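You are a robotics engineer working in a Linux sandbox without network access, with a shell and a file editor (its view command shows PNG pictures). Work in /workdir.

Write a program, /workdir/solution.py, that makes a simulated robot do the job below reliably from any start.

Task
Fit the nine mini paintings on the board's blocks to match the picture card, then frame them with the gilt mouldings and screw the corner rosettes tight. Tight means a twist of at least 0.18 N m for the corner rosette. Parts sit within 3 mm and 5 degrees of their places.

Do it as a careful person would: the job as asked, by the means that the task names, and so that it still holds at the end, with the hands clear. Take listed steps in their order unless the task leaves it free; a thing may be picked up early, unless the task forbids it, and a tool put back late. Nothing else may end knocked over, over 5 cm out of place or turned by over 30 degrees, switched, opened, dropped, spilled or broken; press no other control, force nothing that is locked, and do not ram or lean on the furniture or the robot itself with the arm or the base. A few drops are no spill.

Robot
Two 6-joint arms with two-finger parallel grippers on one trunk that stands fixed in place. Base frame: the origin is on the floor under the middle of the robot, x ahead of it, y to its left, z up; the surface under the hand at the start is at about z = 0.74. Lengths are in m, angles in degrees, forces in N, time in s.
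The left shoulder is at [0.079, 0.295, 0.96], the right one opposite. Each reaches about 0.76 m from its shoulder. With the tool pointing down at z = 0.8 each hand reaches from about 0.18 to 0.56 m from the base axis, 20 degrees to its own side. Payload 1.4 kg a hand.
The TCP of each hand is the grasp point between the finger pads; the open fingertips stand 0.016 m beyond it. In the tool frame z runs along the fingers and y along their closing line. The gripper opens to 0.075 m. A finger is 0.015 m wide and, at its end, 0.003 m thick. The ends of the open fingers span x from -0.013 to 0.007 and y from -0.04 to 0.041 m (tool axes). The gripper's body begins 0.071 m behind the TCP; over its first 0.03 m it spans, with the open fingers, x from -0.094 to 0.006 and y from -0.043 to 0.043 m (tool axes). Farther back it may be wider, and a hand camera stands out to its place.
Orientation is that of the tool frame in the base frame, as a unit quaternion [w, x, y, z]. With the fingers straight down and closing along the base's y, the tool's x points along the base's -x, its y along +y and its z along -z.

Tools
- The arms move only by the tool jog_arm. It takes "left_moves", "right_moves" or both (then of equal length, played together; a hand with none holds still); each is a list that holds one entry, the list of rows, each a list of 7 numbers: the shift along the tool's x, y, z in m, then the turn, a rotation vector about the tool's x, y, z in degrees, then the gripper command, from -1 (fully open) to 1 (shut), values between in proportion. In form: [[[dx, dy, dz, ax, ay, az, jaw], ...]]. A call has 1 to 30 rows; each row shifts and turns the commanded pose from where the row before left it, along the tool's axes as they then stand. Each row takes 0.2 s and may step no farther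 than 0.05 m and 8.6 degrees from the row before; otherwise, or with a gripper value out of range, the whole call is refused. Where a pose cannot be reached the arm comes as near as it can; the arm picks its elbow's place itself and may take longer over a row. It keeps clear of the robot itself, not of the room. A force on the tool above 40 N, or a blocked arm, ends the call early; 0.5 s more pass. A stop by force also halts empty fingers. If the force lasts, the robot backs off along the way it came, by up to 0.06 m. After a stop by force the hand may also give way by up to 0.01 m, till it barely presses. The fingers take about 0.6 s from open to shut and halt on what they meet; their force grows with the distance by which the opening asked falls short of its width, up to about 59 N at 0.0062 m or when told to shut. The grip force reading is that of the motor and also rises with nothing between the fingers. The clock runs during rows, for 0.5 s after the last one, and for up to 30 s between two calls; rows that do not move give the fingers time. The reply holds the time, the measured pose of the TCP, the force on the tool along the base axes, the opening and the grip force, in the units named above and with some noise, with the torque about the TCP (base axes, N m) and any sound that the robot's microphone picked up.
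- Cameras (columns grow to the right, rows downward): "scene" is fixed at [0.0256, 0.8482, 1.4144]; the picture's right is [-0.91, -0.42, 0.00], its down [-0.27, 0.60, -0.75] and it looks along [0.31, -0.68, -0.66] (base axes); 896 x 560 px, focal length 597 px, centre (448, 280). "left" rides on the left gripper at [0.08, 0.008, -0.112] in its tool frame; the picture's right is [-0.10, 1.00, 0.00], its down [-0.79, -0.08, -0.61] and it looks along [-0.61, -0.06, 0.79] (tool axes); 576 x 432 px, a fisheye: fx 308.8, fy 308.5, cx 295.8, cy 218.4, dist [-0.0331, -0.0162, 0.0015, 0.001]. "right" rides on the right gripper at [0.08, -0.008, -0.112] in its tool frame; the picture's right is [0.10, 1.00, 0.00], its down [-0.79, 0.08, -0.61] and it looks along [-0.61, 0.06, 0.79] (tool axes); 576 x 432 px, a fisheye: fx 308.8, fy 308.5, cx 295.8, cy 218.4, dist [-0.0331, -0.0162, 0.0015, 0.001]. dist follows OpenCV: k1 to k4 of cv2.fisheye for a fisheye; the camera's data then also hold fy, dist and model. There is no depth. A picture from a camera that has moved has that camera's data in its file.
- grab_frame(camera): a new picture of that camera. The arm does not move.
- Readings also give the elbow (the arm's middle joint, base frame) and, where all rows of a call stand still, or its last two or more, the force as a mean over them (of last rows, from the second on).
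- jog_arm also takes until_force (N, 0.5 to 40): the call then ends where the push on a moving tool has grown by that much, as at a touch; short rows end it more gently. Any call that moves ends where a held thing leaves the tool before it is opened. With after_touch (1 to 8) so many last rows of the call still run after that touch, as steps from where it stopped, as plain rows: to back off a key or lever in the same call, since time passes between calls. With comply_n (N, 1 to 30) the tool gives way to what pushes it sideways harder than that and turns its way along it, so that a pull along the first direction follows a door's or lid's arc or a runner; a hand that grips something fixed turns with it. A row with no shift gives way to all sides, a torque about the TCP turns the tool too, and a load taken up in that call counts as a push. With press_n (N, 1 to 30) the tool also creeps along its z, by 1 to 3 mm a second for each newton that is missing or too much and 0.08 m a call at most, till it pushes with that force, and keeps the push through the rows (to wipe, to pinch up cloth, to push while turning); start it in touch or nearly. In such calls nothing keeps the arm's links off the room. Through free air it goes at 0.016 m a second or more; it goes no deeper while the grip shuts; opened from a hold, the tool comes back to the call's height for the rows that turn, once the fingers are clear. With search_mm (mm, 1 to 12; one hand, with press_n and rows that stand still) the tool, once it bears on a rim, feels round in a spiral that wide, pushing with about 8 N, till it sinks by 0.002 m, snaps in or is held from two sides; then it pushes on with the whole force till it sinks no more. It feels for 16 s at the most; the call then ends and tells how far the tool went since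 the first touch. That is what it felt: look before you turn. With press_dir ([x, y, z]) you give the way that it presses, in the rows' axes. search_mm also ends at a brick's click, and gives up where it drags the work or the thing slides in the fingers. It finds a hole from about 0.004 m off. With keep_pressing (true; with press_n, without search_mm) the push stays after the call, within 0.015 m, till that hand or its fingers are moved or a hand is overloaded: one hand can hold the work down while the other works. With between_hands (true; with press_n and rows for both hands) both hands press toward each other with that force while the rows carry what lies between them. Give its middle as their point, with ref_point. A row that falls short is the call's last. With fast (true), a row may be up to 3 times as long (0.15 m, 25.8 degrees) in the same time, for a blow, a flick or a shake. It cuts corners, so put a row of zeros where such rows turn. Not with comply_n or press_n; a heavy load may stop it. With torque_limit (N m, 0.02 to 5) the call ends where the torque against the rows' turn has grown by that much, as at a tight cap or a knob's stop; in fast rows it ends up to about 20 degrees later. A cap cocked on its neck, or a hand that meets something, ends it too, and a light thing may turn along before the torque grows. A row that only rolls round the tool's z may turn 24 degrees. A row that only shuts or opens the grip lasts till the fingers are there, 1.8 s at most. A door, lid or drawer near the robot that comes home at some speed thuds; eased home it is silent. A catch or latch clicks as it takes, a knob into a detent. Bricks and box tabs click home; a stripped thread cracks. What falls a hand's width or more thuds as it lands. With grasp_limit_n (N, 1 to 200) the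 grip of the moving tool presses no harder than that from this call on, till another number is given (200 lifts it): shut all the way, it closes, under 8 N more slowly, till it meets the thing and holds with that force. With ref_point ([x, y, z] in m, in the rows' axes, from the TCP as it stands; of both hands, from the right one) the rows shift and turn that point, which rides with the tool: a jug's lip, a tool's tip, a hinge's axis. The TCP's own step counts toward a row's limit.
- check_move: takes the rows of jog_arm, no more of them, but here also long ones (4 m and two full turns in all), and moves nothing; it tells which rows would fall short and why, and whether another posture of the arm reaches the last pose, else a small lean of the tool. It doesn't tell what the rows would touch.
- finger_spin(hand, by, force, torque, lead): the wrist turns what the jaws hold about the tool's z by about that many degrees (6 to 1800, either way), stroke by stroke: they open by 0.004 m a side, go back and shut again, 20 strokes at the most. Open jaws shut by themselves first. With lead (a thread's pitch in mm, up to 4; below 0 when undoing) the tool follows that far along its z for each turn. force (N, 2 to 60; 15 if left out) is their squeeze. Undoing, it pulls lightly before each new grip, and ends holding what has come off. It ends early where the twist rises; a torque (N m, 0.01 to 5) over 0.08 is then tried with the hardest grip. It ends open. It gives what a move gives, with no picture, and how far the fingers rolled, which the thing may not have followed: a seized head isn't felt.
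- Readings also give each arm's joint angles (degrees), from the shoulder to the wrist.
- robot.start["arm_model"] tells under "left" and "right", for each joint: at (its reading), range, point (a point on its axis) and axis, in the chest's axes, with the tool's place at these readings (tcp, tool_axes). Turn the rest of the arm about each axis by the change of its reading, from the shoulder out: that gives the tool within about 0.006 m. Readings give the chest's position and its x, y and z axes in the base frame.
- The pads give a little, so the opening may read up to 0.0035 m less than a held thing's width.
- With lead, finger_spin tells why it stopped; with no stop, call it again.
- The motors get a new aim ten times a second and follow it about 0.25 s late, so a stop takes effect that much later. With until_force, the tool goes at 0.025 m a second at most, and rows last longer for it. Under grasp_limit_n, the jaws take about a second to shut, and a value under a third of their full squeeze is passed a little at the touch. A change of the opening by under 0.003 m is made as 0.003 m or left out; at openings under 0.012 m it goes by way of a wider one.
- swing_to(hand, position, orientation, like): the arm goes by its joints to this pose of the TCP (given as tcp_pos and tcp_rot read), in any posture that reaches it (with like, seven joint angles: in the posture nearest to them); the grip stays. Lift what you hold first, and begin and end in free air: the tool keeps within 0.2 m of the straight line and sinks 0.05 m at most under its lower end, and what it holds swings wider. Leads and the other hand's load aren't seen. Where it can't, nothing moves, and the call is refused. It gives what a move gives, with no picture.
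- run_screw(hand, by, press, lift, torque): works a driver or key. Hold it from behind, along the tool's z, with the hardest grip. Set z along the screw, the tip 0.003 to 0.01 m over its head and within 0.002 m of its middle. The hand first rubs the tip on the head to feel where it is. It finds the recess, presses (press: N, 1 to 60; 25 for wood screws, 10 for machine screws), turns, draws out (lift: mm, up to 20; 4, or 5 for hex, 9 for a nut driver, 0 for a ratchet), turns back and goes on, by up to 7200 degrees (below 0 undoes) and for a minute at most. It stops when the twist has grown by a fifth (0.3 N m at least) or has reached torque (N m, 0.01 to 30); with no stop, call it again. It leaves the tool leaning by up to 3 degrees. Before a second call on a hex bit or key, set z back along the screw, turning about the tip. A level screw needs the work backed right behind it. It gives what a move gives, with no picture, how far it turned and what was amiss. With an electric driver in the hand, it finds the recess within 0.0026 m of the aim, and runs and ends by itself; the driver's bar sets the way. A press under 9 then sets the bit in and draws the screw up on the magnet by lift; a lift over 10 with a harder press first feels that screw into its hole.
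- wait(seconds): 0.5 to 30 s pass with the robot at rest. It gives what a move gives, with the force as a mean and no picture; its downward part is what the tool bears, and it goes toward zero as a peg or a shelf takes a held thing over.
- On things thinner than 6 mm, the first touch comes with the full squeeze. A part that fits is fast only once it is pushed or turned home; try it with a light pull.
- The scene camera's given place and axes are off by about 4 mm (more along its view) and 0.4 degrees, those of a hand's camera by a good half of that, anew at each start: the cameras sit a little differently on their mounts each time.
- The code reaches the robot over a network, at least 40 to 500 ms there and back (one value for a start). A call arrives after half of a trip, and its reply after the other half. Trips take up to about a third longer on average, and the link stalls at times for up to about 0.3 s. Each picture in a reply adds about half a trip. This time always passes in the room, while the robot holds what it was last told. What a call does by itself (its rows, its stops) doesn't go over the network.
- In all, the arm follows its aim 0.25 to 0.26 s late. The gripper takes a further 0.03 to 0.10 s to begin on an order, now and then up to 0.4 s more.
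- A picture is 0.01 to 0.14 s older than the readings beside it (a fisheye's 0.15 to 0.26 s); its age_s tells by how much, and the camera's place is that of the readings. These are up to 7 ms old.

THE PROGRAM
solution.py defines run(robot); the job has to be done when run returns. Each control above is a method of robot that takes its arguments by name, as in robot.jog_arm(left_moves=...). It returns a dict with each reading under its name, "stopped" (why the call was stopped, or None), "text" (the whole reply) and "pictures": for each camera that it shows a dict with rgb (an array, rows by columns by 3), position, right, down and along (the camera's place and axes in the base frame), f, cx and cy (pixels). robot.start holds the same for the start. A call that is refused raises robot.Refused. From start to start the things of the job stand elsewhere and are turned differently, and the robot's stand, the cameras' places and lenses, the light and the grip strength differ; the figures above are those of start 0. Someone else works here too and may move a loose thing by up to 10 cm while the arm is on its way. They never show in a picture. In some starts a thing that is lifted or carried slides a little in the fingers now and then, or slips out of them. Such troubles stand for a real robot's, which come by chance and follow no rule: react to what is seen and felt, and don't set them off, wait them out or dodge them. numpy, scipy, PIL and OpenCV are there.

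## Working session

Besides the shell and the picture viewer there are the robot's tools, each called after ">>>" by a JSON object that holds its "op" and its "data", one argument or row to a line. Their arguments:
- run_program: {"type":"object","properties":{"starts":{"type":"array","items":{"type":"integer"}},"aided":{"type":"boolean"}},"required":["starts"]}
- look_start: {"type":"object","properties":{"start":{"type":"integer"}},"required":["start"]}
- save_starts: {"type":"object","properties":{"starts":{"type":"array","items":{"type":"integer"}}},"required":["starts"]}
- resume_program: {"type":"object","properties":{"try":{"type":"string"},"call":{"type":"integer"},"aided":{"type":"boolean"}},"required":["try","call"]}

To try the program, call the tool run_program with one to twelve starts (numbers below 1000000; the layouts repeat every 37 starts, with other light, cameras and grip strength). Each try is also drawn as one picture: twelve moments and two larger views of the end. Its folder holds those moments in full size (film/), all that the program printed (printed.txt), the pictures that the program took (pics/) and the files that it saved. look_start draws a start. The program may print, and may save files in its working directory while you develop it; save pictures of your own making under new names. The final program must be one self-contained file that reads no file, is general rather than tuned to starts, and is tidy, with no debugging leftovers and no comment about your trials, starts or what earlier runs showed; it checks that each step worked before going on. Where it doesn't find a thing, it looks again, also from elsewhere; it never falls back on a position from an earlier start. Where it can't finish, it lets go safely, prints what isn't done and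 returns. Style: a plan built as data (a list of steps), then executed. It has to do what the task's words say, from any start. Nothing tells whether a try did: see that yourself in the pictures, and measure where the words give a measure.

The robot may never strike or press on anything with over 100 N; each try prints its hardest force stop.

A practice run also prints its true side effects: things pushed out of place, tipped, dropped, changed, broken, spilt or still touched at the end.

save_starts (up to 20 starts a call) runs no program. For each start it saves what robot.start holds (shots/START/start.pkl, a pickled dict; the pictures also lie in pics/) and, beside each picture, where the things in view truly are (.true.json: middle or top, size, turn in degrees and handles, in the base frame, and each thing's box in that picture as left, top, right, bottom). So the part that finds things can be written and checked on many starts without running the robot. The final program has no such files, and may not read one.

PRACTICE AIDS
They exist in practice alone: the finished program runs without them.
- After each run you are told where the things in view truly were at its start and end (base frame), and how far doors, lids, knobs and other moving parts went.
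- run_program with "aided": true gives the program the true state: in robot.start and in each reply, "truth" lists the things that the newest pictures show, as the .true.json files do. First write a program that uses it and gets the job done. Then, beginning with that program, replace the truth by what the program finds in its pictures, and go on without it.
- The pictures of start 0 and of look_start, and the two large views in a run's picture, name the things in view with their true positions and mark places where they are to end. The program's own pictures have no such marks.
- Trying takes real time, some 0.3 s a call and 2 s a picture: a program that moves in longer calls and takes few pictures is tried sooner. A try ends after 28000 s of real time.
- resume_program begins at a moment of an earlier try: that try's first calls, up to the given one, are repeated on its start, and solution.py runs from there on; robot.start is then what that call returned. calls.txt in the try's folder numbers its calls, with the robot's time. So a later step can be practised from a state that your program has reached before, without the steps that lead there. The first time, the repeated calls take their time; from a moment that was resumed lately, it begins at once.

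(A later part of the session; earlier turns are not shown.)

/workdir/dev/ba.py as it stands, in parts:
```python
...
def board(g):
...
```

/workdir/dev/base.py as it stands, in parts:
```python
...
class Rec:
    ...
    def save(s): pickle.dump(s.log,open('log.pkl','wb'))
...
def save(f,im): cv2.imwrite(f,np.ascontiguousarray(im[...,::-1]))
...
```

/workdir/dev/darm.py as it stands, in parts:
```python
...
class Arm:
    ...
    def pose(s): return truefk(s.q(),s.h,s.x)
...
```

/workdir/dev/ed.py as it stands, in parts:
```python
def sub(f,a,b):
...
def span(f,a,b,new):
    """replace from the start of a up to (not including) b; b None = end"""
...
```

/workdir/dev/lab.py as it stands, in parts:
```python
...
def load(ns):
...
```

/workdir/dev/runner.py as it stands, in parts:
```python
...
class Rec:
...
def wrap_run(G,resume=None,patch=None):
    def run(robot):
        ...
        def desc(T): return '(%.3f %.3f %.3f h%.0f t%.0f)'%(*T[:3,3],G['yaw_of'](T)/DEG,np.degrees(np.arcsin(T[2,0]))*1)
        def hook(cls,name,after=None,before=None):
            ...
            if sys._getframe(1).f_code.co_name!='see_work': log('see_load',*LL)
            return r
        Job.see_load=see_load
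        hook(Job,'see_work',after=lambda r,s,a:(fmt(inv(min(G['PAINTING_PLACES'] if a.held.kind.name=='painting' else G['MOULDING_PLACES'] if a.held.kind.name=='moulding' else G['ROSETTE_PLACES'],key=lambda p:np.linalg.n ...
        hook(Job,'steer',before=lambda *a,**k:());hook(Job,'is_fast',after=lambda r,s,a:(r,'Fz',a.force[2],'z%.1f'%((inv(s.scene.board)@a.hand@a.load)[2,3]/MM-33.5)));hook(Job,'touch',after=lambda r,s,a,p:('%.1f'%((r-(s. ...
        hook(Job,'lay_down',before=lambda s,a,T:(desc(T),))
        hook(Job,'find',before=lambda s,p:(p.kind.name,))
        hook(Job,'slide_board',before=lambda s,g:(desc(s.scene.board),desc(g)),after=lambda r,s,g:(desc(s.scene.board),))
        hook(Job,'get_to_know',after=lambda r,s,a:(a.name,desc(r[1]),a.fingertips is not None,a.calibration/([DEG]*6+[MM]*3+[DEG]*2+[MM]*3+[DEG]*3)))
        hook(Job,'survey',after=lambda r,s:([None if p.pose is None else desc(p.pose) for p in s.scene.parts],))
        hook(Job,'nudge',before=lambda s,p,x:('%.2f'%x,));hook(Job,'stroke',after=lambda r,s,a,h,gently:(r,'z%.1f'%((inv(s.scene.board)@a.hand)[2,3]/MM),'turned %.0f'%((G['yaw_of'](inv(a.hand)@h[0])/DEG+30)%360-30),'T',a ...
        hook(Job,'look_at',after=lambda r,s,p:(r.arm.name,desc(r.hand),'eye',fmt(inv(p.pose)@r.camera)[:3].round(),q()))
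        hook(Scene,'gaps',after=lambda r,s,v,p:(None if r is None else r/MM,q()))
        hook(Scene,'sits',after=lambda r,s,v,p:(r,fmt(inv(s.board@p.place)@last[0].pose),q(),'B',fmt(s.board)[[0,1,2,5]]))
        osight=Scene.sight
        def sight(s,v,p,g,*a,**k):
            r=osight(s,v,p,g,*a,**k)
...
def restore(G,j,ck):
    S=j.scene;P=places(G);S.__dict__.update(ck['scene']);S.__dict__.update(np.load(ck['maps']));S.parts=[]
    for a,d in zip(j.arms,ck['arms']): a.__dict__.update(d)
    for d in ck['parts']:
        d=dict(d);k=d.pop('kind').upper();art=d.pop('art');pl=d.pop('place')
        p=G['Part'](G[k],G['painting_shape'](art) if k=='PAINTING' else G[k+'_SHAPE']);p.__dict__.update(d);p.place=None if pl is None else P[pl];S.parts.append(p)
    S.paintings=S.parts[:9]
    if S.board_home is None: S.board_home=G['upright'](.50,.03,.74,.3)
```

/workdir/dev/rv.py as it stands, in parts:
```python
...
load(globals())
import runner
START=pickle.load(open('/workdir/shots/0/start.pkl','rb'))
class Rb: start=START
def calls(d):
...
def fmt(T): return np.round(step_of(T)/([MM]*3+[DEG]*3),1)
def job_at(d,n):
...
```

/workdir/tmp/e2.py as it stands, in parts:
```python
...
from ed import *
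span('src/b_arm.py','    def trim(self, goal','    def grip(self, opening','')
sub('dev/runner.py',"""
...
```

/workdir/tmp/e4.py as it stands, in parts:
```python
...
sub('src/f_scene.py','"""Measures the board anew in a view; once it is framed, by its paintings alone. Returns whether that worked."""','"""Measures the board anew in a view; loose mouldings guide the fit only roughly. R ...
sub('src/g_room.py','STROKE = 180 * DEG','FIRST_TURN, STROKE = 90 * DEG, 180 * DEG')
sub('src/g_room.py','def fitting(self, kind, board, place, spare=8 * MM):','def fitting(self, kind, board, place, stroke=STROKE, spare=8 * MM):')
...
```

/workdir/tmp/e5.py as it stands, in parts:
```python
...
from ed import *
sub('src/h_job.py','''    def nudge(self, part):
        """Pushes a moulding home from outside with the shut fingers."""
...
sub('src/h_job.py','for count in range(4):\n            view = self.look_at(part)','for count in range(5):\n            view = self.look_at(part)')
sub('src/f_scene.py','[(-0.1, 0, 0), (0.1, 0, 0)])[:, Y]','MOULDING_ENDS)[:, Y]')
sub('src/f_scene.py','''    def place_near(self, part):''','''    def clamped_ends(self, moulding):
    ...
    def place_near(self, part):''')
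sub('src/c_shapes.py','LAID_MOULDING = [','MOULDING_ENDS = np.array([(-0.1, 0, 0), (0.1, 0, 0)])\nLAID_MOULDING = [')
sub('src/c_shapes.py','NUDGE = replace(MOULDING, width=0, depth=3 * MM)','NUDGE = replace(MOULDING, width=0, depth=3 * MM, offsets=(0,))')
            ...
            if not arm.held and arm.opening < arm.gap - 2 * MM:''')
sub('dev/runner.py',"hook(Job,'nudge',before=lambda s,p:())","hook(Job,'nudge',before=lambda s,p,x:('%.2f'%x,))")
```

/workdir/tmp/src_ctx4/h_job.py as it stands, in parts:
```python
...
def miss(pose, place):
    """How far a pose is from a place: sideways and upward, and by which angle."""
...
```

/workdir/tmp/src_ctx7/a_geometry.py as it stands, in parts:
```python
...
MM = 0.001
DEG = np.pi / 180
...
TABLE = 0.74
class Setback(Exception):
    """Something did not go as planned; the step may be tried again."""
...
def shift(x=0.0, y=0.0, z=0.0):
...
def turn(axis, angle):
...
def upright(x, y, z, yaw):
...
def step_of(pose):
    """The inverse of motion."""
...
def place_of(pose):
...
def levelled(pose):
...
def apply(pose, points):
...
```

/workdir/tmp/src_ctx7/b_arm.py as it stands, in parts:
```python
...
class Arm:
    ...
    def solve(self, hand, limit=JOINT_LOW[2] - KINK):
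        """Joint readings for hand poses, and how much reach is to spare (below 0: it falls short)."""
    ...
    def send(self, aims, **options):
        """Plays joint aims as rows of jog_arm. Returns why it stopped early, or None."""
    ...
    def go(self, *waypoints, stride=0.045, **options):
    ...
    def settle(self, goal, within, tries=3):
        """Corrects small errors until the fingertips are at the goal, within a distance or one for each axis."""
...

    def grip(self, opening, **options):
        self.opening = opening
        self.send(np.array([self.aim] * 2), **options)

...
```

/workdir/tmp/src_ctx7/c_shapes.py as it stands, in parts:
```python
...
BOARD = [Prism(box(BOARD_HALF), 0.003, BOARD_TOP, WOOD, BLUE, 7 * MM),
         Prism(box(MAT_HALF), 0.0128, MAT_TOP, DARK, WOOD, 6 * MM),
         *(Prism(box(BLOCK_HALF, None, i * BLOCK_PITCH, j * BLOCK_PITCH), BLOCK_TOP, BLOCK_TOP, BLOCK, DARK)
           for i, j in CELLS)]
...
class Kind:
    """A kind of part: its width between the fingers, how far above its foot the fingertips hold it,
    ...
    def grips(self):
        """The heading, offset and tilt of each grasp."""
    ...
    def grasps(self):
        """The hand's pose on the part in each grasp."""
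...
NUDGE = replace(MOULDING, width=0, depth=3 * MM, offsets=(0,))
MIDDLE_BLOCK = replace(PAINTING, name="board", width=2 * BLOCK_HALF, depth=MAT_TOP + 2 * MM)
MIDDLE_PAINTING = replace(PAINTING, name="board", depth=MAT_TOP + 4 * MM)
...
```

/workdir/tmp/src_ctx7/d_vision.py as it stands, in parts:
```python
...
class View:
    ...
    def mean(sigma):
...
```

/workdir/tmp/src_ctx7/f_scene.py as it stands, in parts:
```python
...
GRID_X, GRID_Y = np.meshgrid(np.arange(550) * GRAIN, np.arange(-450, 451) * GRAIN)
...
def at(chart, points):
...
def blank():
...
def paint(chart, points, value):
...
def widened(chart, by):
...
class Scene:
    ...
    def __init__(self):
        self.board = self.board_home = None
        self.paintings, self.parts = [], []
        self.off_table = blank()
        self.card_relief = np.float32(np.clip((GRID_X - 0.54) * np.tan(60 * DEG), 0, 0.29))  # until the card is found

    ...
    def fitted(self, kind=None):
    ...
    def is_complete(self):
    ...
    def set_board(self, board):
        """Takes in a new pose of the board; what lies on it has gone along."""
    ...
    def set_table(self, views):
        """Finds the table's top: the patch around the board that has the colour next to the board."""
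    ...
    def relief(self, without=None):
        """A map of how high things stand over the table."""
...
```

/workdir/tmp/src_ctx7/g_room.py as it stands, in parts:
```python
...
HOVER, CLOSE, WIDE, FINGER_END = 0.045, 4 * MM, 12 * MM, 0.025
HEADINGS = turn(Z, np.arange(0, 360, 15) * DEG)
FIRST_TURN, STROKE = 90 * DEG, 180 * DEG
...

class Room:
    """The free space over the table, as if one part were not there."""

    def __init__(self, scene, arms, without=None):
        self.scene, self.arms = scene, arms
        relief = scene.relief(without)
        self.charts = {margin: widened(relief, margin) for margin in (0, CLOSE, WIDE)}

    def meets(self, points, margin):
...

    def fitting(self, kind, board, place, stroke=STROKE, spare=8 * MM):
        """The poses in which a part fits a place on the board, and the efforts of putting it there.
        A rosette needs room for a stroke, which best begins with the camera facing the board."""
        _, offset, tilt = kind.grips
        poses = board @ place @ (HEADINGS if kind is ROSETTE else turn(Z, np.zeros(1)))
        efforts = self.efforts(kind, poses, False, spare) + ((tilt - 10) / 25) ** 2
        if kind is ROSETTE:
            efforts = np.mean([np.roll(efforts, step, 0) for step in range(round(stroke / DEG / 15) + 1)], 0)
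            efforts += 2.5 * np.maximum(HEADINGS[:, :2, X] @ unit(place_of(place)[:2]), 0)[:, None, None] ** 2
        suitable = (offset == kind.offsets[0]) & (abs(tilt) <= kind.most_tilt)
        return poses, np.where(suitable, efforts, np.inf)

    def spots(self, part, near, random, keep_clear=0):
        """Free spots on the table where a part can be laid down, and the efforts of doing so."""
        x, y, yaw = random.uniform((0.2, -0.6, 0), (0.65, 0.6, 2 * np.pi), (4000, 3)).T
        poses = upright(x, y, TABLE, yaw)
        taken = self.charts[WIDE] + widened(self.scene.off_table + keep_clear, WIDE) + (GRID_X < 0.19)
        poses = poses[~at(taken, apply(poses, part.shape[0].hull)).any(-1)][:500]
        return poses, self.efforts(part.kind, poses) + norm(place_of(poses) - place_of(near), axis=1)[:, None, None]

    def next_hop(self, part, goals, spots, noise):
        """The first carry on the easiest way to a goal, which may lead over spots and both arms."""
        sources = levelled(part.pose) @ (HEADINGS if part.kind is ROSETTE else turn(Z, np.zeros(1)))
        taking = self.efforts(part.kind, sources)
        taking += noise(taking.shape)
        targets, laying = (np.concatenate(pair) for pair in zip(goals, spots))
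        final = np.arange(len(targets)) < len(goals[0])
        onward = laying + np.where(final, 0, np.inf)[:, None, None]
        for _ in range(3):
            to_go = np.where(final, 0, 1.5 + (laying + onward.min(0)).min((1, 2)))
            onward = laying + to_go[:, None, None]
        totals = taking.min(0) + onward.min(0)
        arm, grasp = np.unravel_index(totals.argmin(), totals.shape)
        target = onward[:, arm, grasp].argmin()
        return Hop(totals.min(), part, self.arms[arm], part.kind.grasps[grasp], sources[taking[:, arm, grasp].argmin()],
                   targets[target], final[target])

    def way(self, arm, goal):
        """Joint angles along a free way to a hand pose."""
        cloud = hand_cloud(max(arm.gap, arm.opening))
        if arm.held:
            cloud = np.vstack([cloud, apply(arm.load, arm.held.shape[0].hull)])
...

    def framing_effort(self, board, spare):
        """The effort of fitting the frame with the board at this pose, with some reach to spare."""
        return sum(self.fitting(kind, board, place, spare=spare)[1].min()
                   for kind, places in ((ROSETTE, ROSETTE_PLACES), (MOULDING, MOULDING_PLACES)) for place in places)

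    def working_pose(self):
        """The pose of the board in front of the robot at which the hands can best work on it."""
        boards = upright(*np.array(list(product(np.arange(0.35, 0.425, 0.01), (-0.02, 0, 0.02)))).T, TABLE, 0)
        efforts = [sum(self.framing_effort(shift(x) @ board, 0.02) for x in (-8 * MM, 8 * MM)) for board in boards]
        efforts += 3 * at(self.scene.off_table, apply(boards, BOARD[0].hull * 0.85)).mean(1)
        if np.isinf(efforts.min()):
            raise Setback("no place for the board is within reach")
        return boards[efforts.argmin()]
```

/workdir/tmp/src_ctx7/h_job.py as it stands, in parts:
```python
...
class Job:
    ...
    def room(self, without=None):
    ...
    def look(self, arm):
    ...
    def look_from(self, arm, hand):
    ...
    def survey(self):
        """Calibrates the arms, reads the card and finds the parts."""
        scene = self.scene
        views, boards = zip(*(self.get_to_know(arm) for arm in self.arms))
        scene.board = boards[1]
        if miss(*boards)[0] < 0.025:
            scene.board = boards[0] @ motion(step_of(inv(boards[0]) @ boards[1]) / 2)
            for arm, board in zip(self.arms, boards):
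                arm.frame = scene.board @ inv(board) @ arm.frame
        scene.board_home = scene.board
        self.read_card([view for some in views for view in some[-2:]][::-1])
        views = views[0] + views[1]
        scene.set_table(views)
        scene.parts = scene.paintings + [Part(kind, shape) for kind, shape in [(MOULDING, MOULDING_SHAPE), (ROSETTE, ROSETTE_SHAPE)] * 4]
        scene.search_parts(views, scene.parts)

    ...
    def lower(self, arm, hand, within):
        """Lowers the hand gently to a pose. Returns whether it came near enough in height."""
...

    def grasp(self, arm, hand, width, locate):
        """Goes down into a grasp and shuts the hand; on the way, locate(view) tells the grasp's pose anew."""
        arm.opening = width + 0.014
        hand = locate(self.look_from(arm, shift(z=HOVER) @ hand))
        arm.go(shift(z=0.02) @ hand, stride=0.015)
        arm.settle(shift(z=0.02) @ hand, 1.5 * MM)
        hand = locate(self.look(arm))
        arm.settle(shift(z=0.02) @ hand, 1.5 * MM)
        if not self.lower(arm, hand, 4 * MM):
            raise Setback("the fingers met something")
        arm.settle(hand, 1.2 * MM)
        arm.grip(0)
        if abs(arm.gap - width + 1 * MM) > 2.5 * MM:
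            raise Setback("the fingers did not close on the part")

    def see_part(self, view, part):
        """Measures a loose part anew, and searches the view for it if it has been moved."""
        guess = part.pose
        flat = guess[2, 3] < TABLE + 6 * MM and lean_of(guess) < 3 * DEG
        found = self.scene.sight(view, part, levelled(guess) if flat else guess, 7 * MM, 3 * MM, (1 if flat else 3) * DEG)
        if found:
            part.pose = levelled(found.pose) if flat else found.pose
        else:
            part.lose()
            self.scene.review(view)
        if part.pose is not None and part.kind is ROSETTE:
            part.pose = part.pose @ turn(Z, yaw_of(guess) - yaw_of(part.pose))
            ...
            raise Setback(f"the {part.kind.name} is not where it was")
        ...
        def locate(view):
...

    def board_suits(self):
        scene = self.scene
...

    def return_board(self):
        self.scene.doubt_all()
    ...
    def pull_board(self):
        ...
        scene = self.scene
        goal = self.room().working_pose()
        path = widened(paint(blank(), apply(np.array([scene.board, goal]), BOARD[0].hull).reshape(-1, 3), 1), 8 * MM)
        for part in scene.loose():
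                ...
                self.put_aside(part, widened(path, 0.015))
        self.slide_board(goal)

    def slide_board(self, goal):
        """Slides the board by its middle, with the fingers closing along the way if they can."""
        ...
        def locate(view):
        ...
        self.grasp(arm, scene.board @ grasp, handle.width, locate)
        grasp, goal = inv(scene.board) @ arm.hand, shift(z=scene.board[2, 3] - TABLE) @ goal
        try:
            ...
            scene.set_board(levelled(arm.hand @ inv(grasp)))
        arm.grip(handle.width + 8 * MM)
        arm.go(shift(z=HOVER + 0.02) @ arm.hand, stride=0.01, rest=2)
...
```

View /workdir/tmp/a.png

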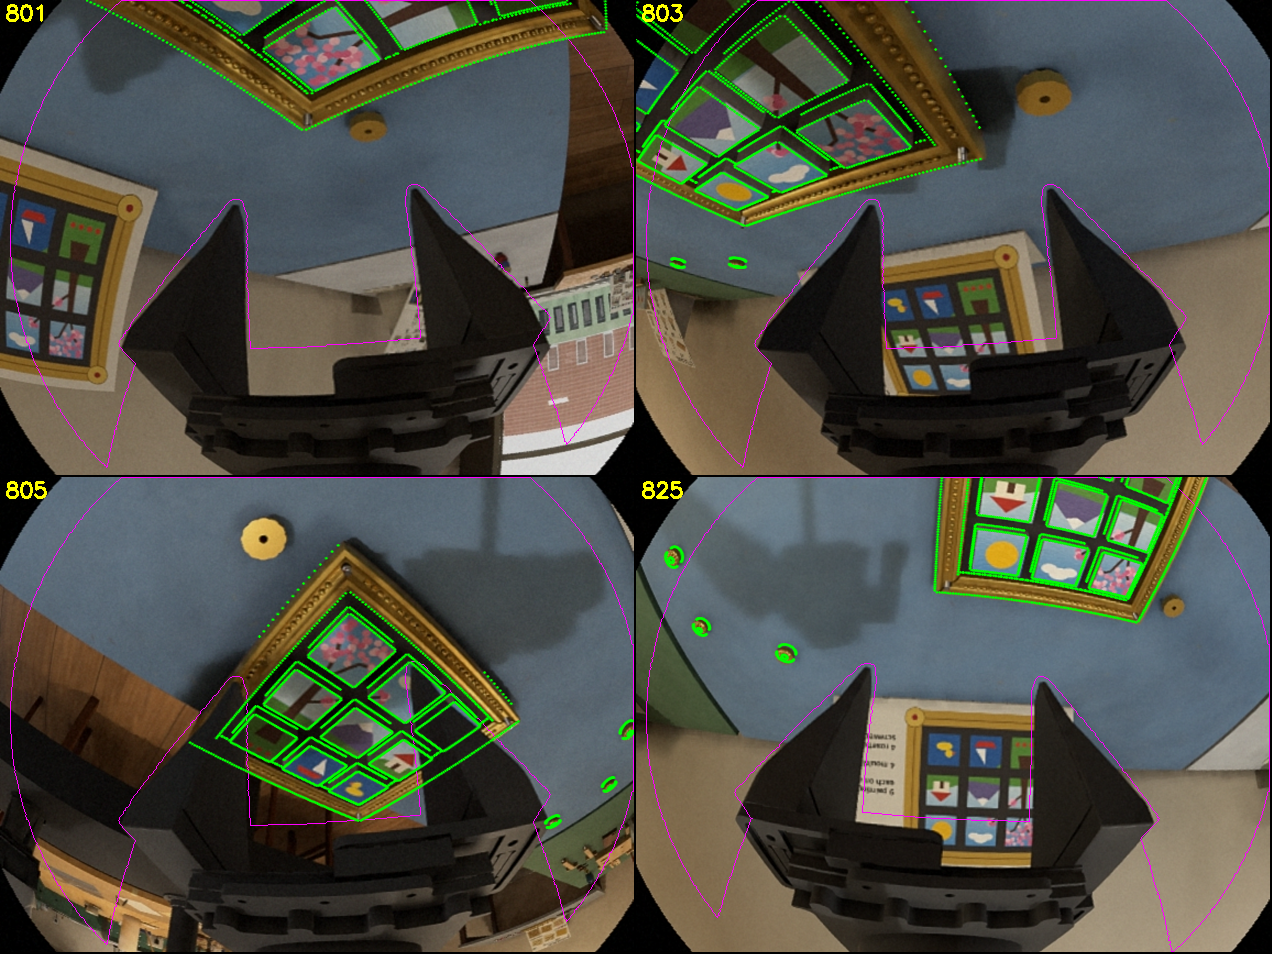

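```bash
cd /workdir/dev; cat > /tmp/t1.py <<'E'
from rv import *
for s in (1,2,6,12,20,23,27,32):
    d=f'031_start{s}';C=calls(d);B=[(n,t) for n,_,_,r in C for t in r.get('truth',[]) if 'board' in t['name']]
    j=job_at(d,10**6);off=j.scene.off_table
    e=[GRID_X[0][np.argmin(off[450+k])] for k in (-60,0,60)]
    print(s,'edge',np.round(e,3),'start',B[0][1]['centre'],'end',B[-1][1]['centre'],B[-1][1].get('tilt'),B[-1][1]['size'], 'tilts',sorted({t.get('tilt') for n,t in B},key=str)[-3:])
print([t for t in C[-1][3]['truth']][:2])
E
python /tmp/t1.py 2>&1 || (cp /tmp/t1.py t1.py; python t1.py); ls; python -c "
import json;d=json.load(open('/workdir/shots/32/pics/000_scene.true.json'));print(str(d)[:600])"
```

```text
Traceback (most recent call last):
  File "/tmp/t1.py", line 1, in <module>
    from rv import *
ModuleNotFoundError: No module named 'rv'
1 edge [0.2 0.1 0.1] start [0.345, 0.066, 0.757] end [0.387, 0.015, 0.757] 0 [0.254, 0.254, 0.034] tilts [0]
2 edge [0.2 0.2 0.2] start [0.373, 0.0, 0.757] end [0.389, -0.011, 0.757] 0 [0.254, 0.254, 0.034] tilts [0]
6 edge [0.2 0.2 0.2] start [0.428, 0.094, 0.757] end [0.432, 0.101, 0.757] 0 [0.254, 0.254, 0.034] tilts [0]
12 edge [0.3 0.3 0.3] start [0.451, -0.028, 0.757] end [0.4, -0.018, 0.757] 0 [0.254, 0.254, 0.034] tilts [0]
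20 edge [0.1 0.1 0.1] start [0.295, 0.096, 0.757] end [0.34, 0.048, 0.757] 0 [0.254, 0.254, 0.034] tilts [0]
23 edge [0.2 0.2 0.2] start [0.478, -0.021, 0.757] end [0.41, 0.019, 0.757] 0 [0.254, 0.254, 0.034] tilts [0]
27 edge [0.3 0.3 0.3] start [0.563, 0.078, 0.757] end [0.572, 0.081, 0.757] 0 [0.254, 0.254, 0.034] tilts [0]
32 edge [0.3 0.3 0.3] start [0.549, -0.022, 0.757] end [0.382, 0.006, 0.756] 1 [0.254, 0.254, 0.034] tilts [0, 1]
[{'name': 'mounting board', 'centre': [0.382, 0.006, 0.756], 'size': [0.254, 0.254, 0.034], 'yaw': -90.0, 'tilt': 1, 'foot_top_z': [0.738, 0.774]}, {'name': 'mini painting', 'centre': [0.447, 0.073, 0.762], 'size': [0.05, 0.05, 0.012], 'yaw': -90.0, 'tilt': 1, 'foot_top_z': [0.755, 0.768]}]
__pycache__
ba.py
base.py
bfit.py
build.py
ctl.py
ctl2.py
darm.py
ed.py
exp.py
geo1.py
kfit.py
kfit2.py
kfit3.py
lab.py
layouts.py
mont.py
p_peck.py
px1.py
runner.py
rv.py
t1.py
t10.py
t11.py
t12.py
t13.py
t14.py
t15.py
t16.py
t17.py
t18.py
t19.py
t2.py
t20.py
t21.py
t22.py
t23.py
t24.py
t25.py
t26.py
t27.py
t28.py
t3.py
t30.py
t31.py
t32.py
t33.py
t34.py
t35.py
t4.py
t5.py
t6.py
t7.py
t8.py
t9.py
tm.py
tr.sh
vis.py
{'time_s': 0.0, 'things': [{'name': 'mounting board', 'centre': [0.549, -0.022, 0.757], 'size': [0.254, 0.254, 0.034], 'yaw': -92.0, 'tilt': 0, 'foot_top_z': [0.74, 0.773], 'box': [410, 212, 545, 324]}, {'name': 'mini painting', 'centre': [0.577, 0.174, 0.746], 'size': [0.05, 0.05, 0.012], 'yaw': 24.0, 'tilt': 0, 'foot_top_z': [0.74, 0.752], 'box': [439, 197, 466, 220]}, {'name': 'mini painting', 'centre': [0.341, 0.223, 0.746], 'size': [0.05, 0.05, 0.012], 'yaw': -145.0, 'tilt': 0, 'foot_top_z': [0.74, 0.752], 'box': [349, 214, 376, 237]}, {'name': 'mini painting', 'centre': [0.434, 0.172, 0.
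```

```bash
cd /workdir/dev; mkdir -p old; mv t[0-9]*.py kfit*.py ctl*.py geo1.py px1.py old/ ; cat layouts.py | head -30; cat > t1.py <<'E'
from rv import *
import json
for s in (1,2,6,12,20,23,27,32):
    d=f'031_start{s}';C=calls(d);B=[(n,t) for n,_,_,r in C for t in r.get('truth',[]) if 'board' in t['name']]
    j=job_at(d,10**6);off=j.scene.off_table
    e=[int(GRID_X[0][np.argmin(off[450+k])]*1000) for k in (-100,-60,0,60,100)]
    print(s,'edge',e,'min x',min(t['centre'][0] for n,t in B),[(n,t['centre'][0]) for n,t in B if t['tilt']][:1])
    if s==32: print([(n,t['centre'],t['yaw'],t['foot_top_z']) for n,t in B if 214<n<260][::3])
E
python t1.py; cat lab.py | head -40
```

```text
import json,glob,numpy as np,pickle
import cv2
W=1200;H=520
ims=[]
allp={}
for s in range(37):
    th={}
    for c in ('scene','left','right'):
        for t in json.load(open(f'shots/{s}/pics/000_{c}.true.json'))['things']:
            th[(t['name'],tuple(t['centre']))]=t
    names={}
    for (n,c),t in th.items(): names.setdefault(n,[]).append(t); allp.setdefault(n,[]).append(t['centre']+[t['yaw']])
    d=pickle.load(open(f'shots/{s}/start.pkl','rb'))
    b=names['mounting board'][0]
    print(s,{n[:6]:len(v) for n,v in names.items()},b['centre'],b['yaw'],'mould',[(round(t['centre'][0],2),round(t['centre'][1],2),int(t['yaw'])) for t in names.get('gilt moulding',[])], d['chest position'])
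    im=np.full((H,W,3),255,np.uint8)
    P=lambda x,y:(int(600-y*800),int(620-x*800))
    for (n,c),t in th.items():
        a=np.radians(t['yaw']);R=np.array([[np.cos(a),-np.sin(a)],[np.sin(a),np.cos(a)]])
        q=np.array([[1,1],[1,-1],[-1,-1],[-1,1]])*np.array(t['size'][:2])/2@R.T+np.array(c[:2])
        cv2.polylines(im,[np.array([P(*p) for p in q])],True,(0,0,0),2)
    for y in (.3,-.3): cv2.circle(im,P(.12,y),8,(0,0,255),-1)
    cv2.putText(im,str(s),(10,50),0,1.5,(0,0,255),2)
    cv2.rectangle(im,(0,0),(W-1,H-1),(255,0,0),2)
    ims.append(im)
from mont import mont
mont(ims,'tmp/lay.png',4,0.4)
for n,v in allp.items():
    v=np.array(v);print(n,v.min(0),v.max(0))
1 edge [166, 158, 148, 138, 144] min x 0.345 []
2 edge [182, 180, 182, 182, 184] min x 0.373 []
6 edge [178, 178, 178, 180, 180] min x 0.405 []
12 edge [282, 282, 282, 282, 282] min x 0.4 []
20 edge [128, 128, 128, 126, 126] min x 0.295 []
23 edge [218, 218, 216, 216, 216] min x 0.41 []
27 edge [268, 268, 270, 270, 270] min x 0.41 []
32 edge [278, 278, 278, 278, 280] min x 0.377 [(230, 0.377)]
[(215, [0.454, -0.026, 0.757], -87.0, [0.74, 0.773]), (218, [0.454, -0.026, 0.757], -87.0, [0.74, 0.773]), (221, [0.454, -0.026, 0.757], -87.0, [0.74, 0.773]), (224, [0.454, -0.026, 0.757], -87.0, [0.74, 0.773]), (227, [0.426, -0.011, 0.757], -90.0, [0.74, 0.774]), (230, [0.377, 0.009, 0.756], -91.0, [0.738, 0.774]), (233, [0.377, 0.009, 0.756], -91.0, [0.738, 0.774]), (236, [0.377, 0.009, 0.756], -91.0, [0.738, 0.774]), (239, [0.377, 0.009, 0.756], -91.0, [0.738, 0.774]), (242, [0.377, 0.009, 0.756], -91.0, [0.738, 0.774]), (245, [0.377, 0.009, 0.756], -91.0, [0.738, 0.774]), (248, [0.377, 0.009, 0.756], -91.0, [0.738, 0.774]), (251, [0.382, 0.006, 0.756], -90.0, [0.738, 0.774]), (254, [0.382, 0.006, 0.756], -90.0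, [0.738, 0.774]), (257, [0.382, 0.006, 0.756], -90.0, [0.738, 0.774])]
"""dev helpers: load src modules into one namespace, record and replay logs"""
import glob,os,pickle,time,sys,json
import numpy as np, cv2
np.set_printoptions(precision=2,suppress=True,linewidth=190)
def source(): return '\n\n'.join(open(f).read() for f in sorted(glob.glob('/workdir/src/*.py')))
def load(ns):
    for f in sorted(glob.glob('/workdir/src/*.py')): exec(compile(open(f).read(),f,'exec'),ns)
class Rec:
    def __init__(s,robot):
        s.robot=robot;s.start=robot.start;s.Refused=robot.Refused;s.log=[('start',{},robot.start,0)];s.last=robot.start;s.t0=time.time();s.truth=robot.start.get('truth')
    def __getattr__(s,name):
        if name.startswith('__'): raise AttributeError(name)
        def f(**k):
            t=time.time();r=getattr(s.robot,name)(**k);rr=dict(r)
            if 'pictures' in r: rr['pictures']={c:dict(p,rgb=None,png=cv2.imencode('.png',p['rgb'])[1]) for c,p in r['pictures'].items()}
            s.log.append((name,k,rr,time.time()-t))
            if 'left_tcp_pos' in r: s.last=r
            if 'truth' in r and name=='grab_frame': s.truth=r['truth']
            return r
        return f
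    def save(s): pickle.dump(s.log,open('log.pkl','wb'))
def readlog(d):
    L=pickle.load(open(f'/workdir/runs/{d}/log.pkl' if '/' not in d else d,'rb'))
    for e in L:
        for p in e[2].get('pictures',{}).values():
            if p['rgb'] is None: p['rgb']=cv2.imdecode(p['png'],1)
    return L
def save(f,im): cv2.imwrite(f,np.ascontiguousarray(np.clip(im,0,255).astype(np.uint8)[...,::-1] if im.ndim==3 else np.clip(im,0,255).astype(np.uint8)))
def sheet(ims,f,cols,scale=1):
    ims=[cv2.resize(np.clip(i if i.ndim==3 else np.dstack([i]*3),0,255).astype(np.uint8),None,fx=scale,fy=scale,interpolation=cv2.INTER_CUBIC if scale>1 else cv2.INTER_AREA) for i in ims]
    h=max(i.shape[0] for i in ims)+2;w=max(i.shape[1] for i in ims)+2;o=np.zeros((h*-(-len(ims)//cols),w*cols,3),np.uint8)
    for k,i in enumerate(ims): o[k//cols*h:k//cols*h+i.shape[0],k%cols*w:k%cols*w+i.shape[1]]=i
    save(f,o)
```

```bash
cd /workdir; cat dev/ed.py
cat > /tmp/e1.py <<'E'
import sys;sys.path.insert(0,'/workdir/dev')
from ed import *
sub('src/b_arm.py','''    def grip(self, opening, **options):''','''    def strive(self, goal):
        """Adds to the aim what the joints lack of a near goal: call by call, the hand gets there against any drag."""
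        self.send(self.aim + np.outer((0.33, 0.67, 1, 1, 1), self.solve(goal)[0] - self.joints))

    def grip(self, opening, **options):''')
span('src/h_job.py','''    def grasp(self, arm, hand, width, locate):''','''    def see_part(self''','''    def descend(self, arm, hand, locate):
        """Goes down to a hand pose; on the way, locate(view) tells that pose anew."""
        hand = locate(self.look_from(arm, shift(z=HOVER) @ hand))
        arm.go(shift(z=0.02) @ hand, stride=0.015)
        arm.settle(shift(z=0.02) @ hand, 1.5 * MM)
        hand = locate(self.look(arm))
        arm.settle(shift(z=0.02) @ hand, 1.5 * MM)
        if not self.lower(arm, hand, 4 * MM):
            raise Setback("the fingers met something")
        arm.settle(hand, 1.2 * MM)

    def grasp(self, arm, hand, width, locate):
        arm.opening = width + 0.014
        self.descend(arm, hand, locate)
        arm.grip(0)
        if abs(arm.gap - width + 1 * MM) > 2.5 * MM:
            raise Setback("the fingers did not close on the part")

''')
span('src/h_job.py','''        grasp, goal = inv(scene.board) @ arm.hand, shift(z=scene.board[2, 3] - TABLE) @ goal''','''        arm.grip(handle.width + 8 * MM)''','''        grasp = inv(levelled(scene.board)) @ arm.hand
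        for _ in range(30):
            x, y, *_, yaw = step_of(inv(levelled(scene.board)) @ goal)
            steps = max(np.hypot(x, y) / 0.012, abs(yaw) / (4 * DEG))
            if steps < 0.3:
                break
            x, y, yaw = np.array([x, y, yaw]) / max(steps, 1)
            arm.strive(levelled(scene.board) @ upright(x, y, (arm.force[Z] - 1) * 0.7 * MM, yaw) @ grasp)
            if arm.gap < handle.width - 5 * MM:
                break
            scene.set_board(levelled(arm.hand @ inv(grasp)))
        arm.go(arm.hand, free=False)
''')
sub('src/g_room.py','''        efforts += 3 * at(self.scene.off_table, apply(boards, BOARD[0].hull * 0.85)).mean(1)''','''        efforts += 30 * sum(at(self.scene.off_table, apply(boards, BOARD[0].hull * share)).mean(1) for share in (0.85, 0.92))''')
sub('src/g_room.py','''np.arange(0.35, 0.425, 0.01)''','''np.arange(0.35, 0.435, 0.01)''')
E
python /tmp/e1.py; sed -n '/def slide_board/,/did not come along/p' src/h_job.py
cd dev; cat > t1.py <<'E'
from rv import *
for s in (1,2,6,12,20,23,27,32):
    j=job_at(f'031_start{s}',0);r=j.room()
    print(s,fmt(r.working_pose())[:2],[round(float(r.framing_effort(upright(x,0,TABLE,0),.02)),1) for x in np.arange(.36,.445,.01)],[round(float(r.framing_effort(upright(x,0,TABLE,0),.01)),1) for x in (.42,.43,.44)])
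E
python t1.py
```

```text
def sub(f,a,b):
    f='/workdir/'+f;s=open(f).read();assert s.count(a)==1,(f,s.count(a),a);open(f,'w').write(s.replace(a,b))
def span(f,a,b,new):
    """replace from the start of a up to (not including) b; b None = end"""
    f='/workdir/'+f;s=open(f).read();assert s.count(a)==1,(f,s.count(a),a);i=s.index(a);j=len(s) if b is None else s.index(b,i+1);open(f,'w').write(s[:i]+new+s[j:])
    def slide_board(self, goal):
        """Slides the board by its middle, with the fingers closing along the way if they can."""
        scene = self.scene
        handle = MIDDLE_PAINTING if scene.part_at(PAINTING_PLACES[4]) else MIDDLE_BLOCK
        efforts = self.room().efforts(handle, scene.board[None], fingers=False)[0]
        efforts += abs((scene.board @ handle.grasps)[:, :3, X] @ unit(place_of(goal) - place_of(scene.board)))
        efforts += self.room().efforts(handle, goal[None], fingers=False)[0]
        index, grasp = self.choose(efforts, "the board is out of reach")
        arm, grasp = self.arms[index], handle.grasps[grasp]

        def locate(view):
            self.see_board(view, 0.02)
            return levelled(scene.board) @ grasp

        self.grasp(arm, scene.board @ grasp, handle.width, locate)
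        grasp = inv(levelled(scene.board)) @ arm.hand
        for _ in range(30):
            x, y, *_, yaw = step_of(inv(levelled(scene.board)) @ goal)
            steps = max(np.hypot(x, y) / 0.012, abs(yaw) / (4 * DEG))
            if steps < 0.3:
                break
            x, y, yaw = np.array([x, y, yaw]) / max(steps, 1)
            arm.strive(levelled(scene.board) @ upright(x, y, (arm.force[Z] - 1) * 0.7 * MM, yaw) @ grasp)
            if arm.gap < handle.width - 5 * MM:
                break
            scene.set_board(levelled(arm.hand @ inv(grasp)))
        arm.go(arm.hand, free=False)
        arm.grip(handle.width + 8 * MM)
        arm.go(shift(z=HOVER + 0.02) @ arm.hand, stride=0.01, rest=2)
        self.see_board(self.look(arm))
        if miss(scene.board, goal)[0] > 0.012:
            raise Setback("the board did not come along")
1 [400.   0.] [inf, inf, inf, 1.6, 1.4, inf, inf, inf, inf] [3.9, inf, inf]
2 [400. -20.] [inf, inf, 2.9, 2.2, 2.1, inf, inf, inf, inf] [inf, inf, inf]
6 [400. -20.] [inf, inf, inf, 2.0, 2.1, inf, inf, inf, inf] [inf, inf, inf]
12 [400. -20.] [inf, inf, inf, 2.2, 2.1, 2.1, inf, inf, inf] [3.3, inf, inf]
20 [390. -20.] [inf, inf, inf, 1.9, 2.1, inf, inf, inf, inf] [inf, inf, inf]
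23 [390.  20.] [inf, inf, 2.0, 2.1, 2.1, 2.7, inf, inf, inf] [3.9, inf, inf]
27 [400. -20.] [inf, inf, inf, 2.0, 2.1, inf, inf, inf, inf] [inf, inf, inf]
32 [390.   0.] [inf, inf, 2.9, 2.1, 2.1, inf, inf, inf, inf] [inf, inf, inf]
```

```bash
cd /workdir; cat > /tmp/e1.py <<'E'
import sys;sys.path.insert(0,'/workdir/dev')
from ed import *
span('src/g_room.py','''    def framing_effort(self''',None,'''    def framing_effort(self, board):
        """The effort of fitting the frame with the board at this pose."""
        return sum(self.fitting(kind, board, place)[1].min()
                   for kind, places in ((ROSETTE, ROSETTE_PLACES), (MOULDING, MOULDING_PLACES)) for place in places)

    def working_pose(self):
        """The pose of the board at and around which the hands can best work on it, with its feet on the table."""
        boards = upright(np.arange(0.35, 0.44, 6 * MM)[:, None], np.array([-0.02, 0, 0.02]), TABLE, 0)
        efforts = np.array([[min(self.framing_effort(board), 30) for board in row] for row in boards])
        efforts += 30 * at(self.scene.off_table, apply(boards, BOARD[0].hull * 0.88)).any(-1)
        efforts = efforts[:-2] + efforts[1:-1] + efforts[2:]
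        return boards[1:-1][np.unravel_index(efforts.argmin(), efforts.shape)]
''')
sub('src/g_room.py','''    def fitting(self, kind, board, place, stroke=STROKE, spare=8 * MM):''','''    def fitting(self, kind, board, place, stroke=STROKE):''')
sub('src/g_room.py','''self.efforts(kind, poses, False, spare) + ((tilt''','''self.efforts(kind, poses, False, 8 * MM) + ((tilt''')
span('src/h_job.py','''    def board_suits(self):''','''    def return_board''','''    def board_is_at(self, pose, within):
        aside, _, angle = miss(self.scene.board, pose)
        return aside < within and angle < 6 * within

    def board_suits(self):
        scene = self.scene
        if scene.fitted():
            return scene.is_complete() or np.isfinite(self.room().framing_effort(scene.board))
        return self.board_is_at(scene.working_pose, 8 * MM)

    def board_is_back(self):
        return self.board_is_at(self.scene.board_home, 0.035)

''')
sub('src/h_job.py','''        goal = self.room().working_pose()
        path = widened(paint(blank(), apply(np.array([scene.board, goal]), ''','''        path = widened(paint(blank(), apply(np.array([scene.board, scene.working_pose]), ''')
sub('src/h_job.py','''        self.slide_board(goal)

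''','''        self.slide_board(scene.working_pose)

''')
sub('src/h_job.py','''        scene.set_table(views)
''','''        scene.set_table(views)
        scene.working_pose = self.room().working_pose()
''')
sub('src/f_scene.py','''self.board = self.board_home = None''','''self.board = self.board_home = self.working_pose = None''')
sub('dev/runner.py','''    if S.board_home is None: S.board_home=G['upright'](.50,.03,.74,.3)''','''    if S.board_home is None: S.board_home=G['upright'](.50,.03,.74,.3)
    if S.working_pose is None and G.get('WANT_WP',True):
        ps,S.parts=S.parts,[];S.working_pose=j.room().working_pose();S.parts=ps''')
sub('dev/rv.py','''import runner
''','''import runner
WANT_WP=False
''')
sub('dev/runner.py','''        hook(Job,'get_to_know',''','''        hook(Arm,'strive',after=lambda r,a,g:(desc(a.hand),fmt(inv(g)@a.hand),'F',a.force,'gap',a.gap))
        hook(Job,'get_to_know',''')
E
python /tmp/e1.py; cd dev; cat > t1.py <<'E'
from rv import *
for s in (1,2,6,12,20,23,27,32):
    j=job_at(f'031_start{s}',0);j.scene.parts=[];r=j.room();t=time.time();w=r.working_pose()
    print(s,fmt(w)[:2],'%.1fs'%(time.time()-t),[round(float(r.framing_effort(upright(x,w[1,3],TABLE,0))),1) for x in np.arange(.36,.445,.01)])
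E
python t1.py
```

```text
1 [398.   0.] 1.3s [inf, inf, 2.3, 1.6, 1.4, 1.9, 3.9, inf, inf]
2 [398.   0.] 1.4s [inf, inf, 2.1, 1.6, 1.5, 1.9, inf, inf, inf]
6 [392.  20.] 1.3s [inf, inf, 2.3, 1.9, 1.6, 2.8, inf, inf, inf]
12 [404.  20.] 1.3s [inf, inf, 2.3, 1.4, 1.4, 1.8, 3.2, inf, inf]
20 [392. -20.] 1.3s [inf, inf, inf, 1.9, 2.0, 2.9, inf, inf, inf]
23 [386.  20.] 1.3s [inf, inf, 1.4, 1.2, 1.5, 2.1, inf, inf, inf]
27 [392.  20.] 1.4s [inf, inf, 2.1, 1.4, 1.6, 3.1, inf, inf, inf]
32 [398.   0.] 1.3s [inf, inf, 2.3, 1.4, 1.4, 2.1, 5.0, inf, inf]
```

```bash
cd /workdir; cat > /tmp/e1.py <<'E'
import sys;sys.path.insert(0,'/workdir/dev')
from ed import *
sub('src/c_shapes.py','''MIDDLE_BLOCK =''','''RAKE = Kind("rake", 0.016, 2 * MM, 47, (0, 90, 150, 180, 210, 270))
MIDDLE_BLOCK =''')
sub('src/g_room.py','''    def spots(self, part, near, random, keep_clear=0):
        """Free spots on the table where a part can be laid down, and the efforts of doing so."""
        x, y, yaw = random.uniform((0.2, -0.6, 0), (0.65, 0.6, 2 * np.pi), (4000, 3)).T
        poses = upright(x, y, TABLE, yaw)
        taken = self.charts[WIDE] + widened(self.scene.off_table + keep_clear, WIDE) + (GRID_X < 0.19)
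        poses = poses[~at(taken, apply(poses, part.shape[0].hull)).any(-1)][:500]
        return poses, self.efforts(part.kind, poses) + norm(place_of(poses) - place_of(near), axis=1)[:, None, None]

    def next_hop(self, part, goals, spots, noise):
        """The first carry on the easiest way to a goal, which may lead over spots and both arms."""
        sources = levelled(part.pose) @ (HEADINGS if part.kind is ROSETTE else turn(Z, np.zeros(1)))
''','''    def spots(self, part, near, random, keep_clear=0):
        """Free spots on the table where a part can be laid down, and the efforts of doing so."""
        x, y, yaw = random.uniform((0.2, -0.6, 0), (0.65, 0.6, 2 * np.pi), (4000, 3)).T
        poses = upright(x, y, TABLE, yaw)
        taken = self.charts[WIDE] + widened(self.scene.off_table + keep_clear, WIDE) + (GRID_X < 0.19)
        poses = poses[~at(taken, apply(poses, part.shape[0].hull)).any(-1)][:500]
        return poses, self.efforts(part.kind, poses) + norm(place_of(poses) - place_of(near), axis=1)[:, None, None]

    def shoves(self, part):
        """Ways to push a part along the table: the fingers' first and last poses, and the efforts
        by each arm and grasp of pushing it and then taking it."""
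        ways, lengths = shift(*place_of(part.pose)[:2], TABLE) @ HEADINGS, np.arange(0.02, 0.15, 0.02)
        corners = apply(inv(ways), part.hull)
        behind = np.where(abs(corners[..., Y]) < 0.025, corners[..., X], 0).min(1)
        starts = ways @ shift(behind - 0.018)
        ends = (ways @ shift(behind))[:, None] @ shift(lengths)
        results = ways[:, None] @ shift(lengths) @ inv(ways)[:, None] @ levelled(part.pose)
        pushing = self.efforts(RAKE, ends.reshape(-1, 4, 4)).reshape(len(ways), len(lengths), len(self.arms), -1)
        taking = self.efforts(part.kind, results.reshape(-1, 4, 4)).min((1, 2)).reshape(len(ways), -1)
        taking = np.minimum(taking, 4 + 10 * norm(place_of(results)[..., :2] - (0.35, 0), axis=-1))
        points = apply(results, part.shape[0].hull)
        troubles = 1.5 * at(self.charts[0], points).any(-1) + 100 * at(self.scene.off_table, 0.6 * points + 0.4 * place_of(results)[:, :, None]).any(-1)
        return starts, ends, (np.maximum(self.efforts(RAKE, starts)[:, None], np.maximum.accumulate(pushing, 1))
                              + (taking + troubles.cumsum(1) + 5 * lengths - 10 * behind[:, None])[..., None, None])

    def next_hop(self, part, goals, spots, noise):
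        """The first carry on the easiest way to a goal, which may lead over spots and both arms."""
        sources = turns_of(part.kind, levelled(part.pose))
''')
sub('src/g_room.py','''board @ place @ (HEADINGS if kind is ROSETTE else turn(Z, np.zeros(1)))''','''turns_of(kind, board @ place)''')
sub('src/g_room.py','''class Room:''','''def turns_of(kind, pose):
    """The poses that count as the same: a rosette may be turned anyhow."""
    return pose @ HEADINGS[:None if kind is ROSETTE else 1]


class Room:''')
E
python /tmp/e1.py; cd dev; cat > t1.py <<'E'
from rv import *
rng=np.random.default_rng(0)
def sim(j,p,verbose=False):
    for k in range(4):
        r=j.room(p);e=r.efforts(p.kind,turns_of(p.kind,p.pose)).min()
        if e<3.5: return k,e
        st,en,ef=r.shoves(p);i=np.unravel_index(ef.argmin(),ef.shape)
        if verbose: print('  ',p.kind.name,fmt(p.pose)[[0,1,5]],'e%.1f'%e,'dir',i[0]*15,'len',20+20*i[1],'arm',i[2],RAKE.grips[:,i[3]],'%.1f'%ef.min())
        if ef.min()>=e: return k,e
        p.pose=shift(*(st[i[0]][:3,0]*(.02+.02*i[1])))@p.pose
    return 9,e
for s in (1,2,6,12,20,23,27,32):
    j=job_at(f'031_start{s}',0);S=j.scene;S.board=j.room().working_pose();t=time.time()
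    for p in S.parts:
        if p.pose is not None:
            o=p.pose;r=sim(j,p,True);p.pose=o
            if r[0] or r[1]>3.5: print(s,r)
    out=[]
    for trial in range(150):
        p=S.parts[rng.integers(17)];o=p.pose
        if o is None: continue
        a=rng.uniform(0,6.28);p.pose=shift(np.cos(a)*.1,np.sin(a)*.1)@o@turn(Z,rng.uniform(-.3,.3));r=j.room(p)
        if not at(r.charts[CLOSE]+S.off_table,p.hull).any():
            P=p.pose;x=sim(j,p);out.append(x)
            if x[1]>5 or x[0]==9: print('   BAD',p.kind.name,fmt(P)[[0,1,5]],x)
        p.pose=o
    print(s,len(out),np.bincount([x[0] for x in out]),'marginal',sum(x[1]>3.5 for x in out),'%.0fs'%(time.time()-t))
E
python t1.py
```

```text
   moulding [383.1 -93.4 179.5] e5.5 dir 90 len 20 arm 1 [ 0  0 10] 12.0
1 (0, np.float64(5.5))
   BAD painting [188.1 231.2  28.4] (3, np.float64(inf))
1 55 [54  0  0  1] marginal 2 3s
   moulding [ 610.8 -340.9  -81.6] einf dir 195 len 40 arm 1 [150   0  30] 0.7
2 (1, np.float64(0.1645130253506907))
2 48 [45  3] marginal 0 2s
   moulding [349.2 -99.2 178.3] e5.5 dir 240 len 60 arm 0 [ 0  0 10] 10.6
6 (0, np.float64(5.5))
   BAD moulding [ 427.9 -287.8   -4.2] (0, np.float64(5.5))
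   BAD painting [711.3 467.5  67.5] (2, np.float64(inf))
6 54 [53  0  1] marginal 2 2s
   moulding [ 667.7 -268.7  -89.4] einf dir 150 len 100 arm 1 [210   0  47] 5.4
12 (1, np.float64(1.1518462987447389))
   moulding [ 687.1 -531.1  -93.4] einf dir 60 len 20 arm 1 [270   0  47] 11.7
   moulding [ 697.1 -513.8  -93.4] einf dir 60 len 20 arm 1 [270   0  47] 11.7
   moulding [ 707.1 -496.5  -93.4] einf dir 270 len 20 arm 1 [90  0 47] 12.2
   moulding [ 707.1 -516.5  -93.4] einf dir 270 len 20 arm 1 [90  0 47] 12.3
12 (9, np.float64(inf))
   BAD painting [ 763.9  237.  -146.6] (0, np.float64(inf))
   BAD painting [711.2 -36.5 122.8] (0, np.float64(inf))
   BAD painting [ 757.1  156.5 -144.1] (0, np.float64(inf))
   BAD painting [ 768.2  189.2 -148.2] (0, np.float64(inf))
   BAD moulding [ 784.2 -507.6 -106.7] (0, np.float64(inf))
   BAD painting [ 748.   142.7 -145.2] (1, np.float64(inf))
12 41 [37  4] marginal 6 2s
   painting [482.1  15.3   6.2] e5.5 dir 0 len 60 arm 0 [ 0  0 20] 10.8
20 (0, np.float64(5.54))
   moulding [ 387.7  -94.  -179.8] e5.5 dir 270 len 80 arm 1 [90  0 10] 10.5
20 (0, np.float64(5.5))
   moulding [ 312.6 -144.    -0.8] e5.5 dir 165 len 20 arm 1 [270   0  20] 4.5
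20 (1, np.float64(1.75))
   BAD painting [686.  393.3   3.2] (1, np.float64(inf))
   BAD painting [ 181.3  318.3 -119.5] (1, np.float64(inf))
   BAD painting [ 191.   264.9 -122. ] (2, np.float64(inf))
   BAD painting [ 182.6  327.6 -129.7] (1, np.float64(inf))
   BAD rosette [ 698.  -155.5   14. ] (0, np.float64(inf))
20 55 [51  3  1] marginal 5 3s
   moulding [ 652.8 -369.2  -73.4] einf dir 195 len 60 arm 1 [150   0  40] 0.9
23 (1, np.float64(0.16000000000000003))
   BAD moulding [ 738.2 -421.1  -76.5] (9, np.float64(inf))
23 60 [57  2  0  0  0  0  0  0  0  1] marginal 1 2s
   painting [327.6  76.3 154.4] e5.5 dir 255 len 20 arm 0 [ 0  0 10] 12.0
27 (0, np.float64(5.5))
   BAD rosette [ 799.8 -372.1   11.9] (0, np.float64(inf))
   BAD rosette [ 798.9 -395.1  -10.8] (0, np.float64(inf))
   BAD rosette [ 769.6 -452.     6. ] (0, np.float64(inf))
27 44 [43  1] marginal 3 2s
   BAD rosette [ 750.8 -356.9   -2.2] (0, np.float64(inf))
   BAD painting [817.4 233.3 -77.8] (0, np.float64(inf))
   BAD rosette [ 750.6 -370.    12. ] (0, np.float64(inf))
   BAD painting [824.8 319.2 -79.5] (0, np.float64(inf))
32 50 [49  1] marginal 4 1s
```

```bash
cd /workdir/dev; cat > t2.py <<'E'
from rv import *
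j=job_at('031_start12',0);S=j.scene;S.board=j.room().working_pose()
p=[p for p in S.parts if p.pose is not None and p.pose[1,3]<-.52 and p.kind is MOULDING][0]
r=j.room(p);st,en,ef=r.shoves(p)
print(r.efforts(RAKE,st).min((1,2)));print(ef.min((2,3))[8:15])
a=j.arms[1];h=st[11]@RAKE.grasps[[3*8+6,3*8+7]];print(a.solve(h)[0]/DEG,a.solve(h)[1],a.solve(shift(z=HOVER)@h)[1],fmt(st[11]))
im=np.dstack([S.relief()*3000,S.off_table*100,0*S.off_table]);save('/workdir/tmp/a.png',im.transpose(1,0,2)[::-1,::-1])
E
python t2.py
```

```text
[0.5 1.  1.  0.5 0.5 inf inf inf inf inf inf inf inf inf inf inf inf 1.3 5.9 0.4 0.5 0.4 0.4 0.4]
[[inf inf inf inf inf inf inf]
 [inf inf inf inf inf inf inf]
 [inf inf inf inf inf inf inf]
 [inf inf inf inf inf inf inf]
 [inf inf inf inf inf inf inf]
 [inf inf inf inf inf inf inf]
 [inf inf inf inf inf inf inf]]
[[-21.4  86.6  19.5  34.7  -5.4  -8.4]
 [-21.6  88.4  19.5  25.9  -6.   -8.1]] [-0. -0.] [-0. -0.] [ 720.6 -540.1  740.     0.     0.   165. ]
```

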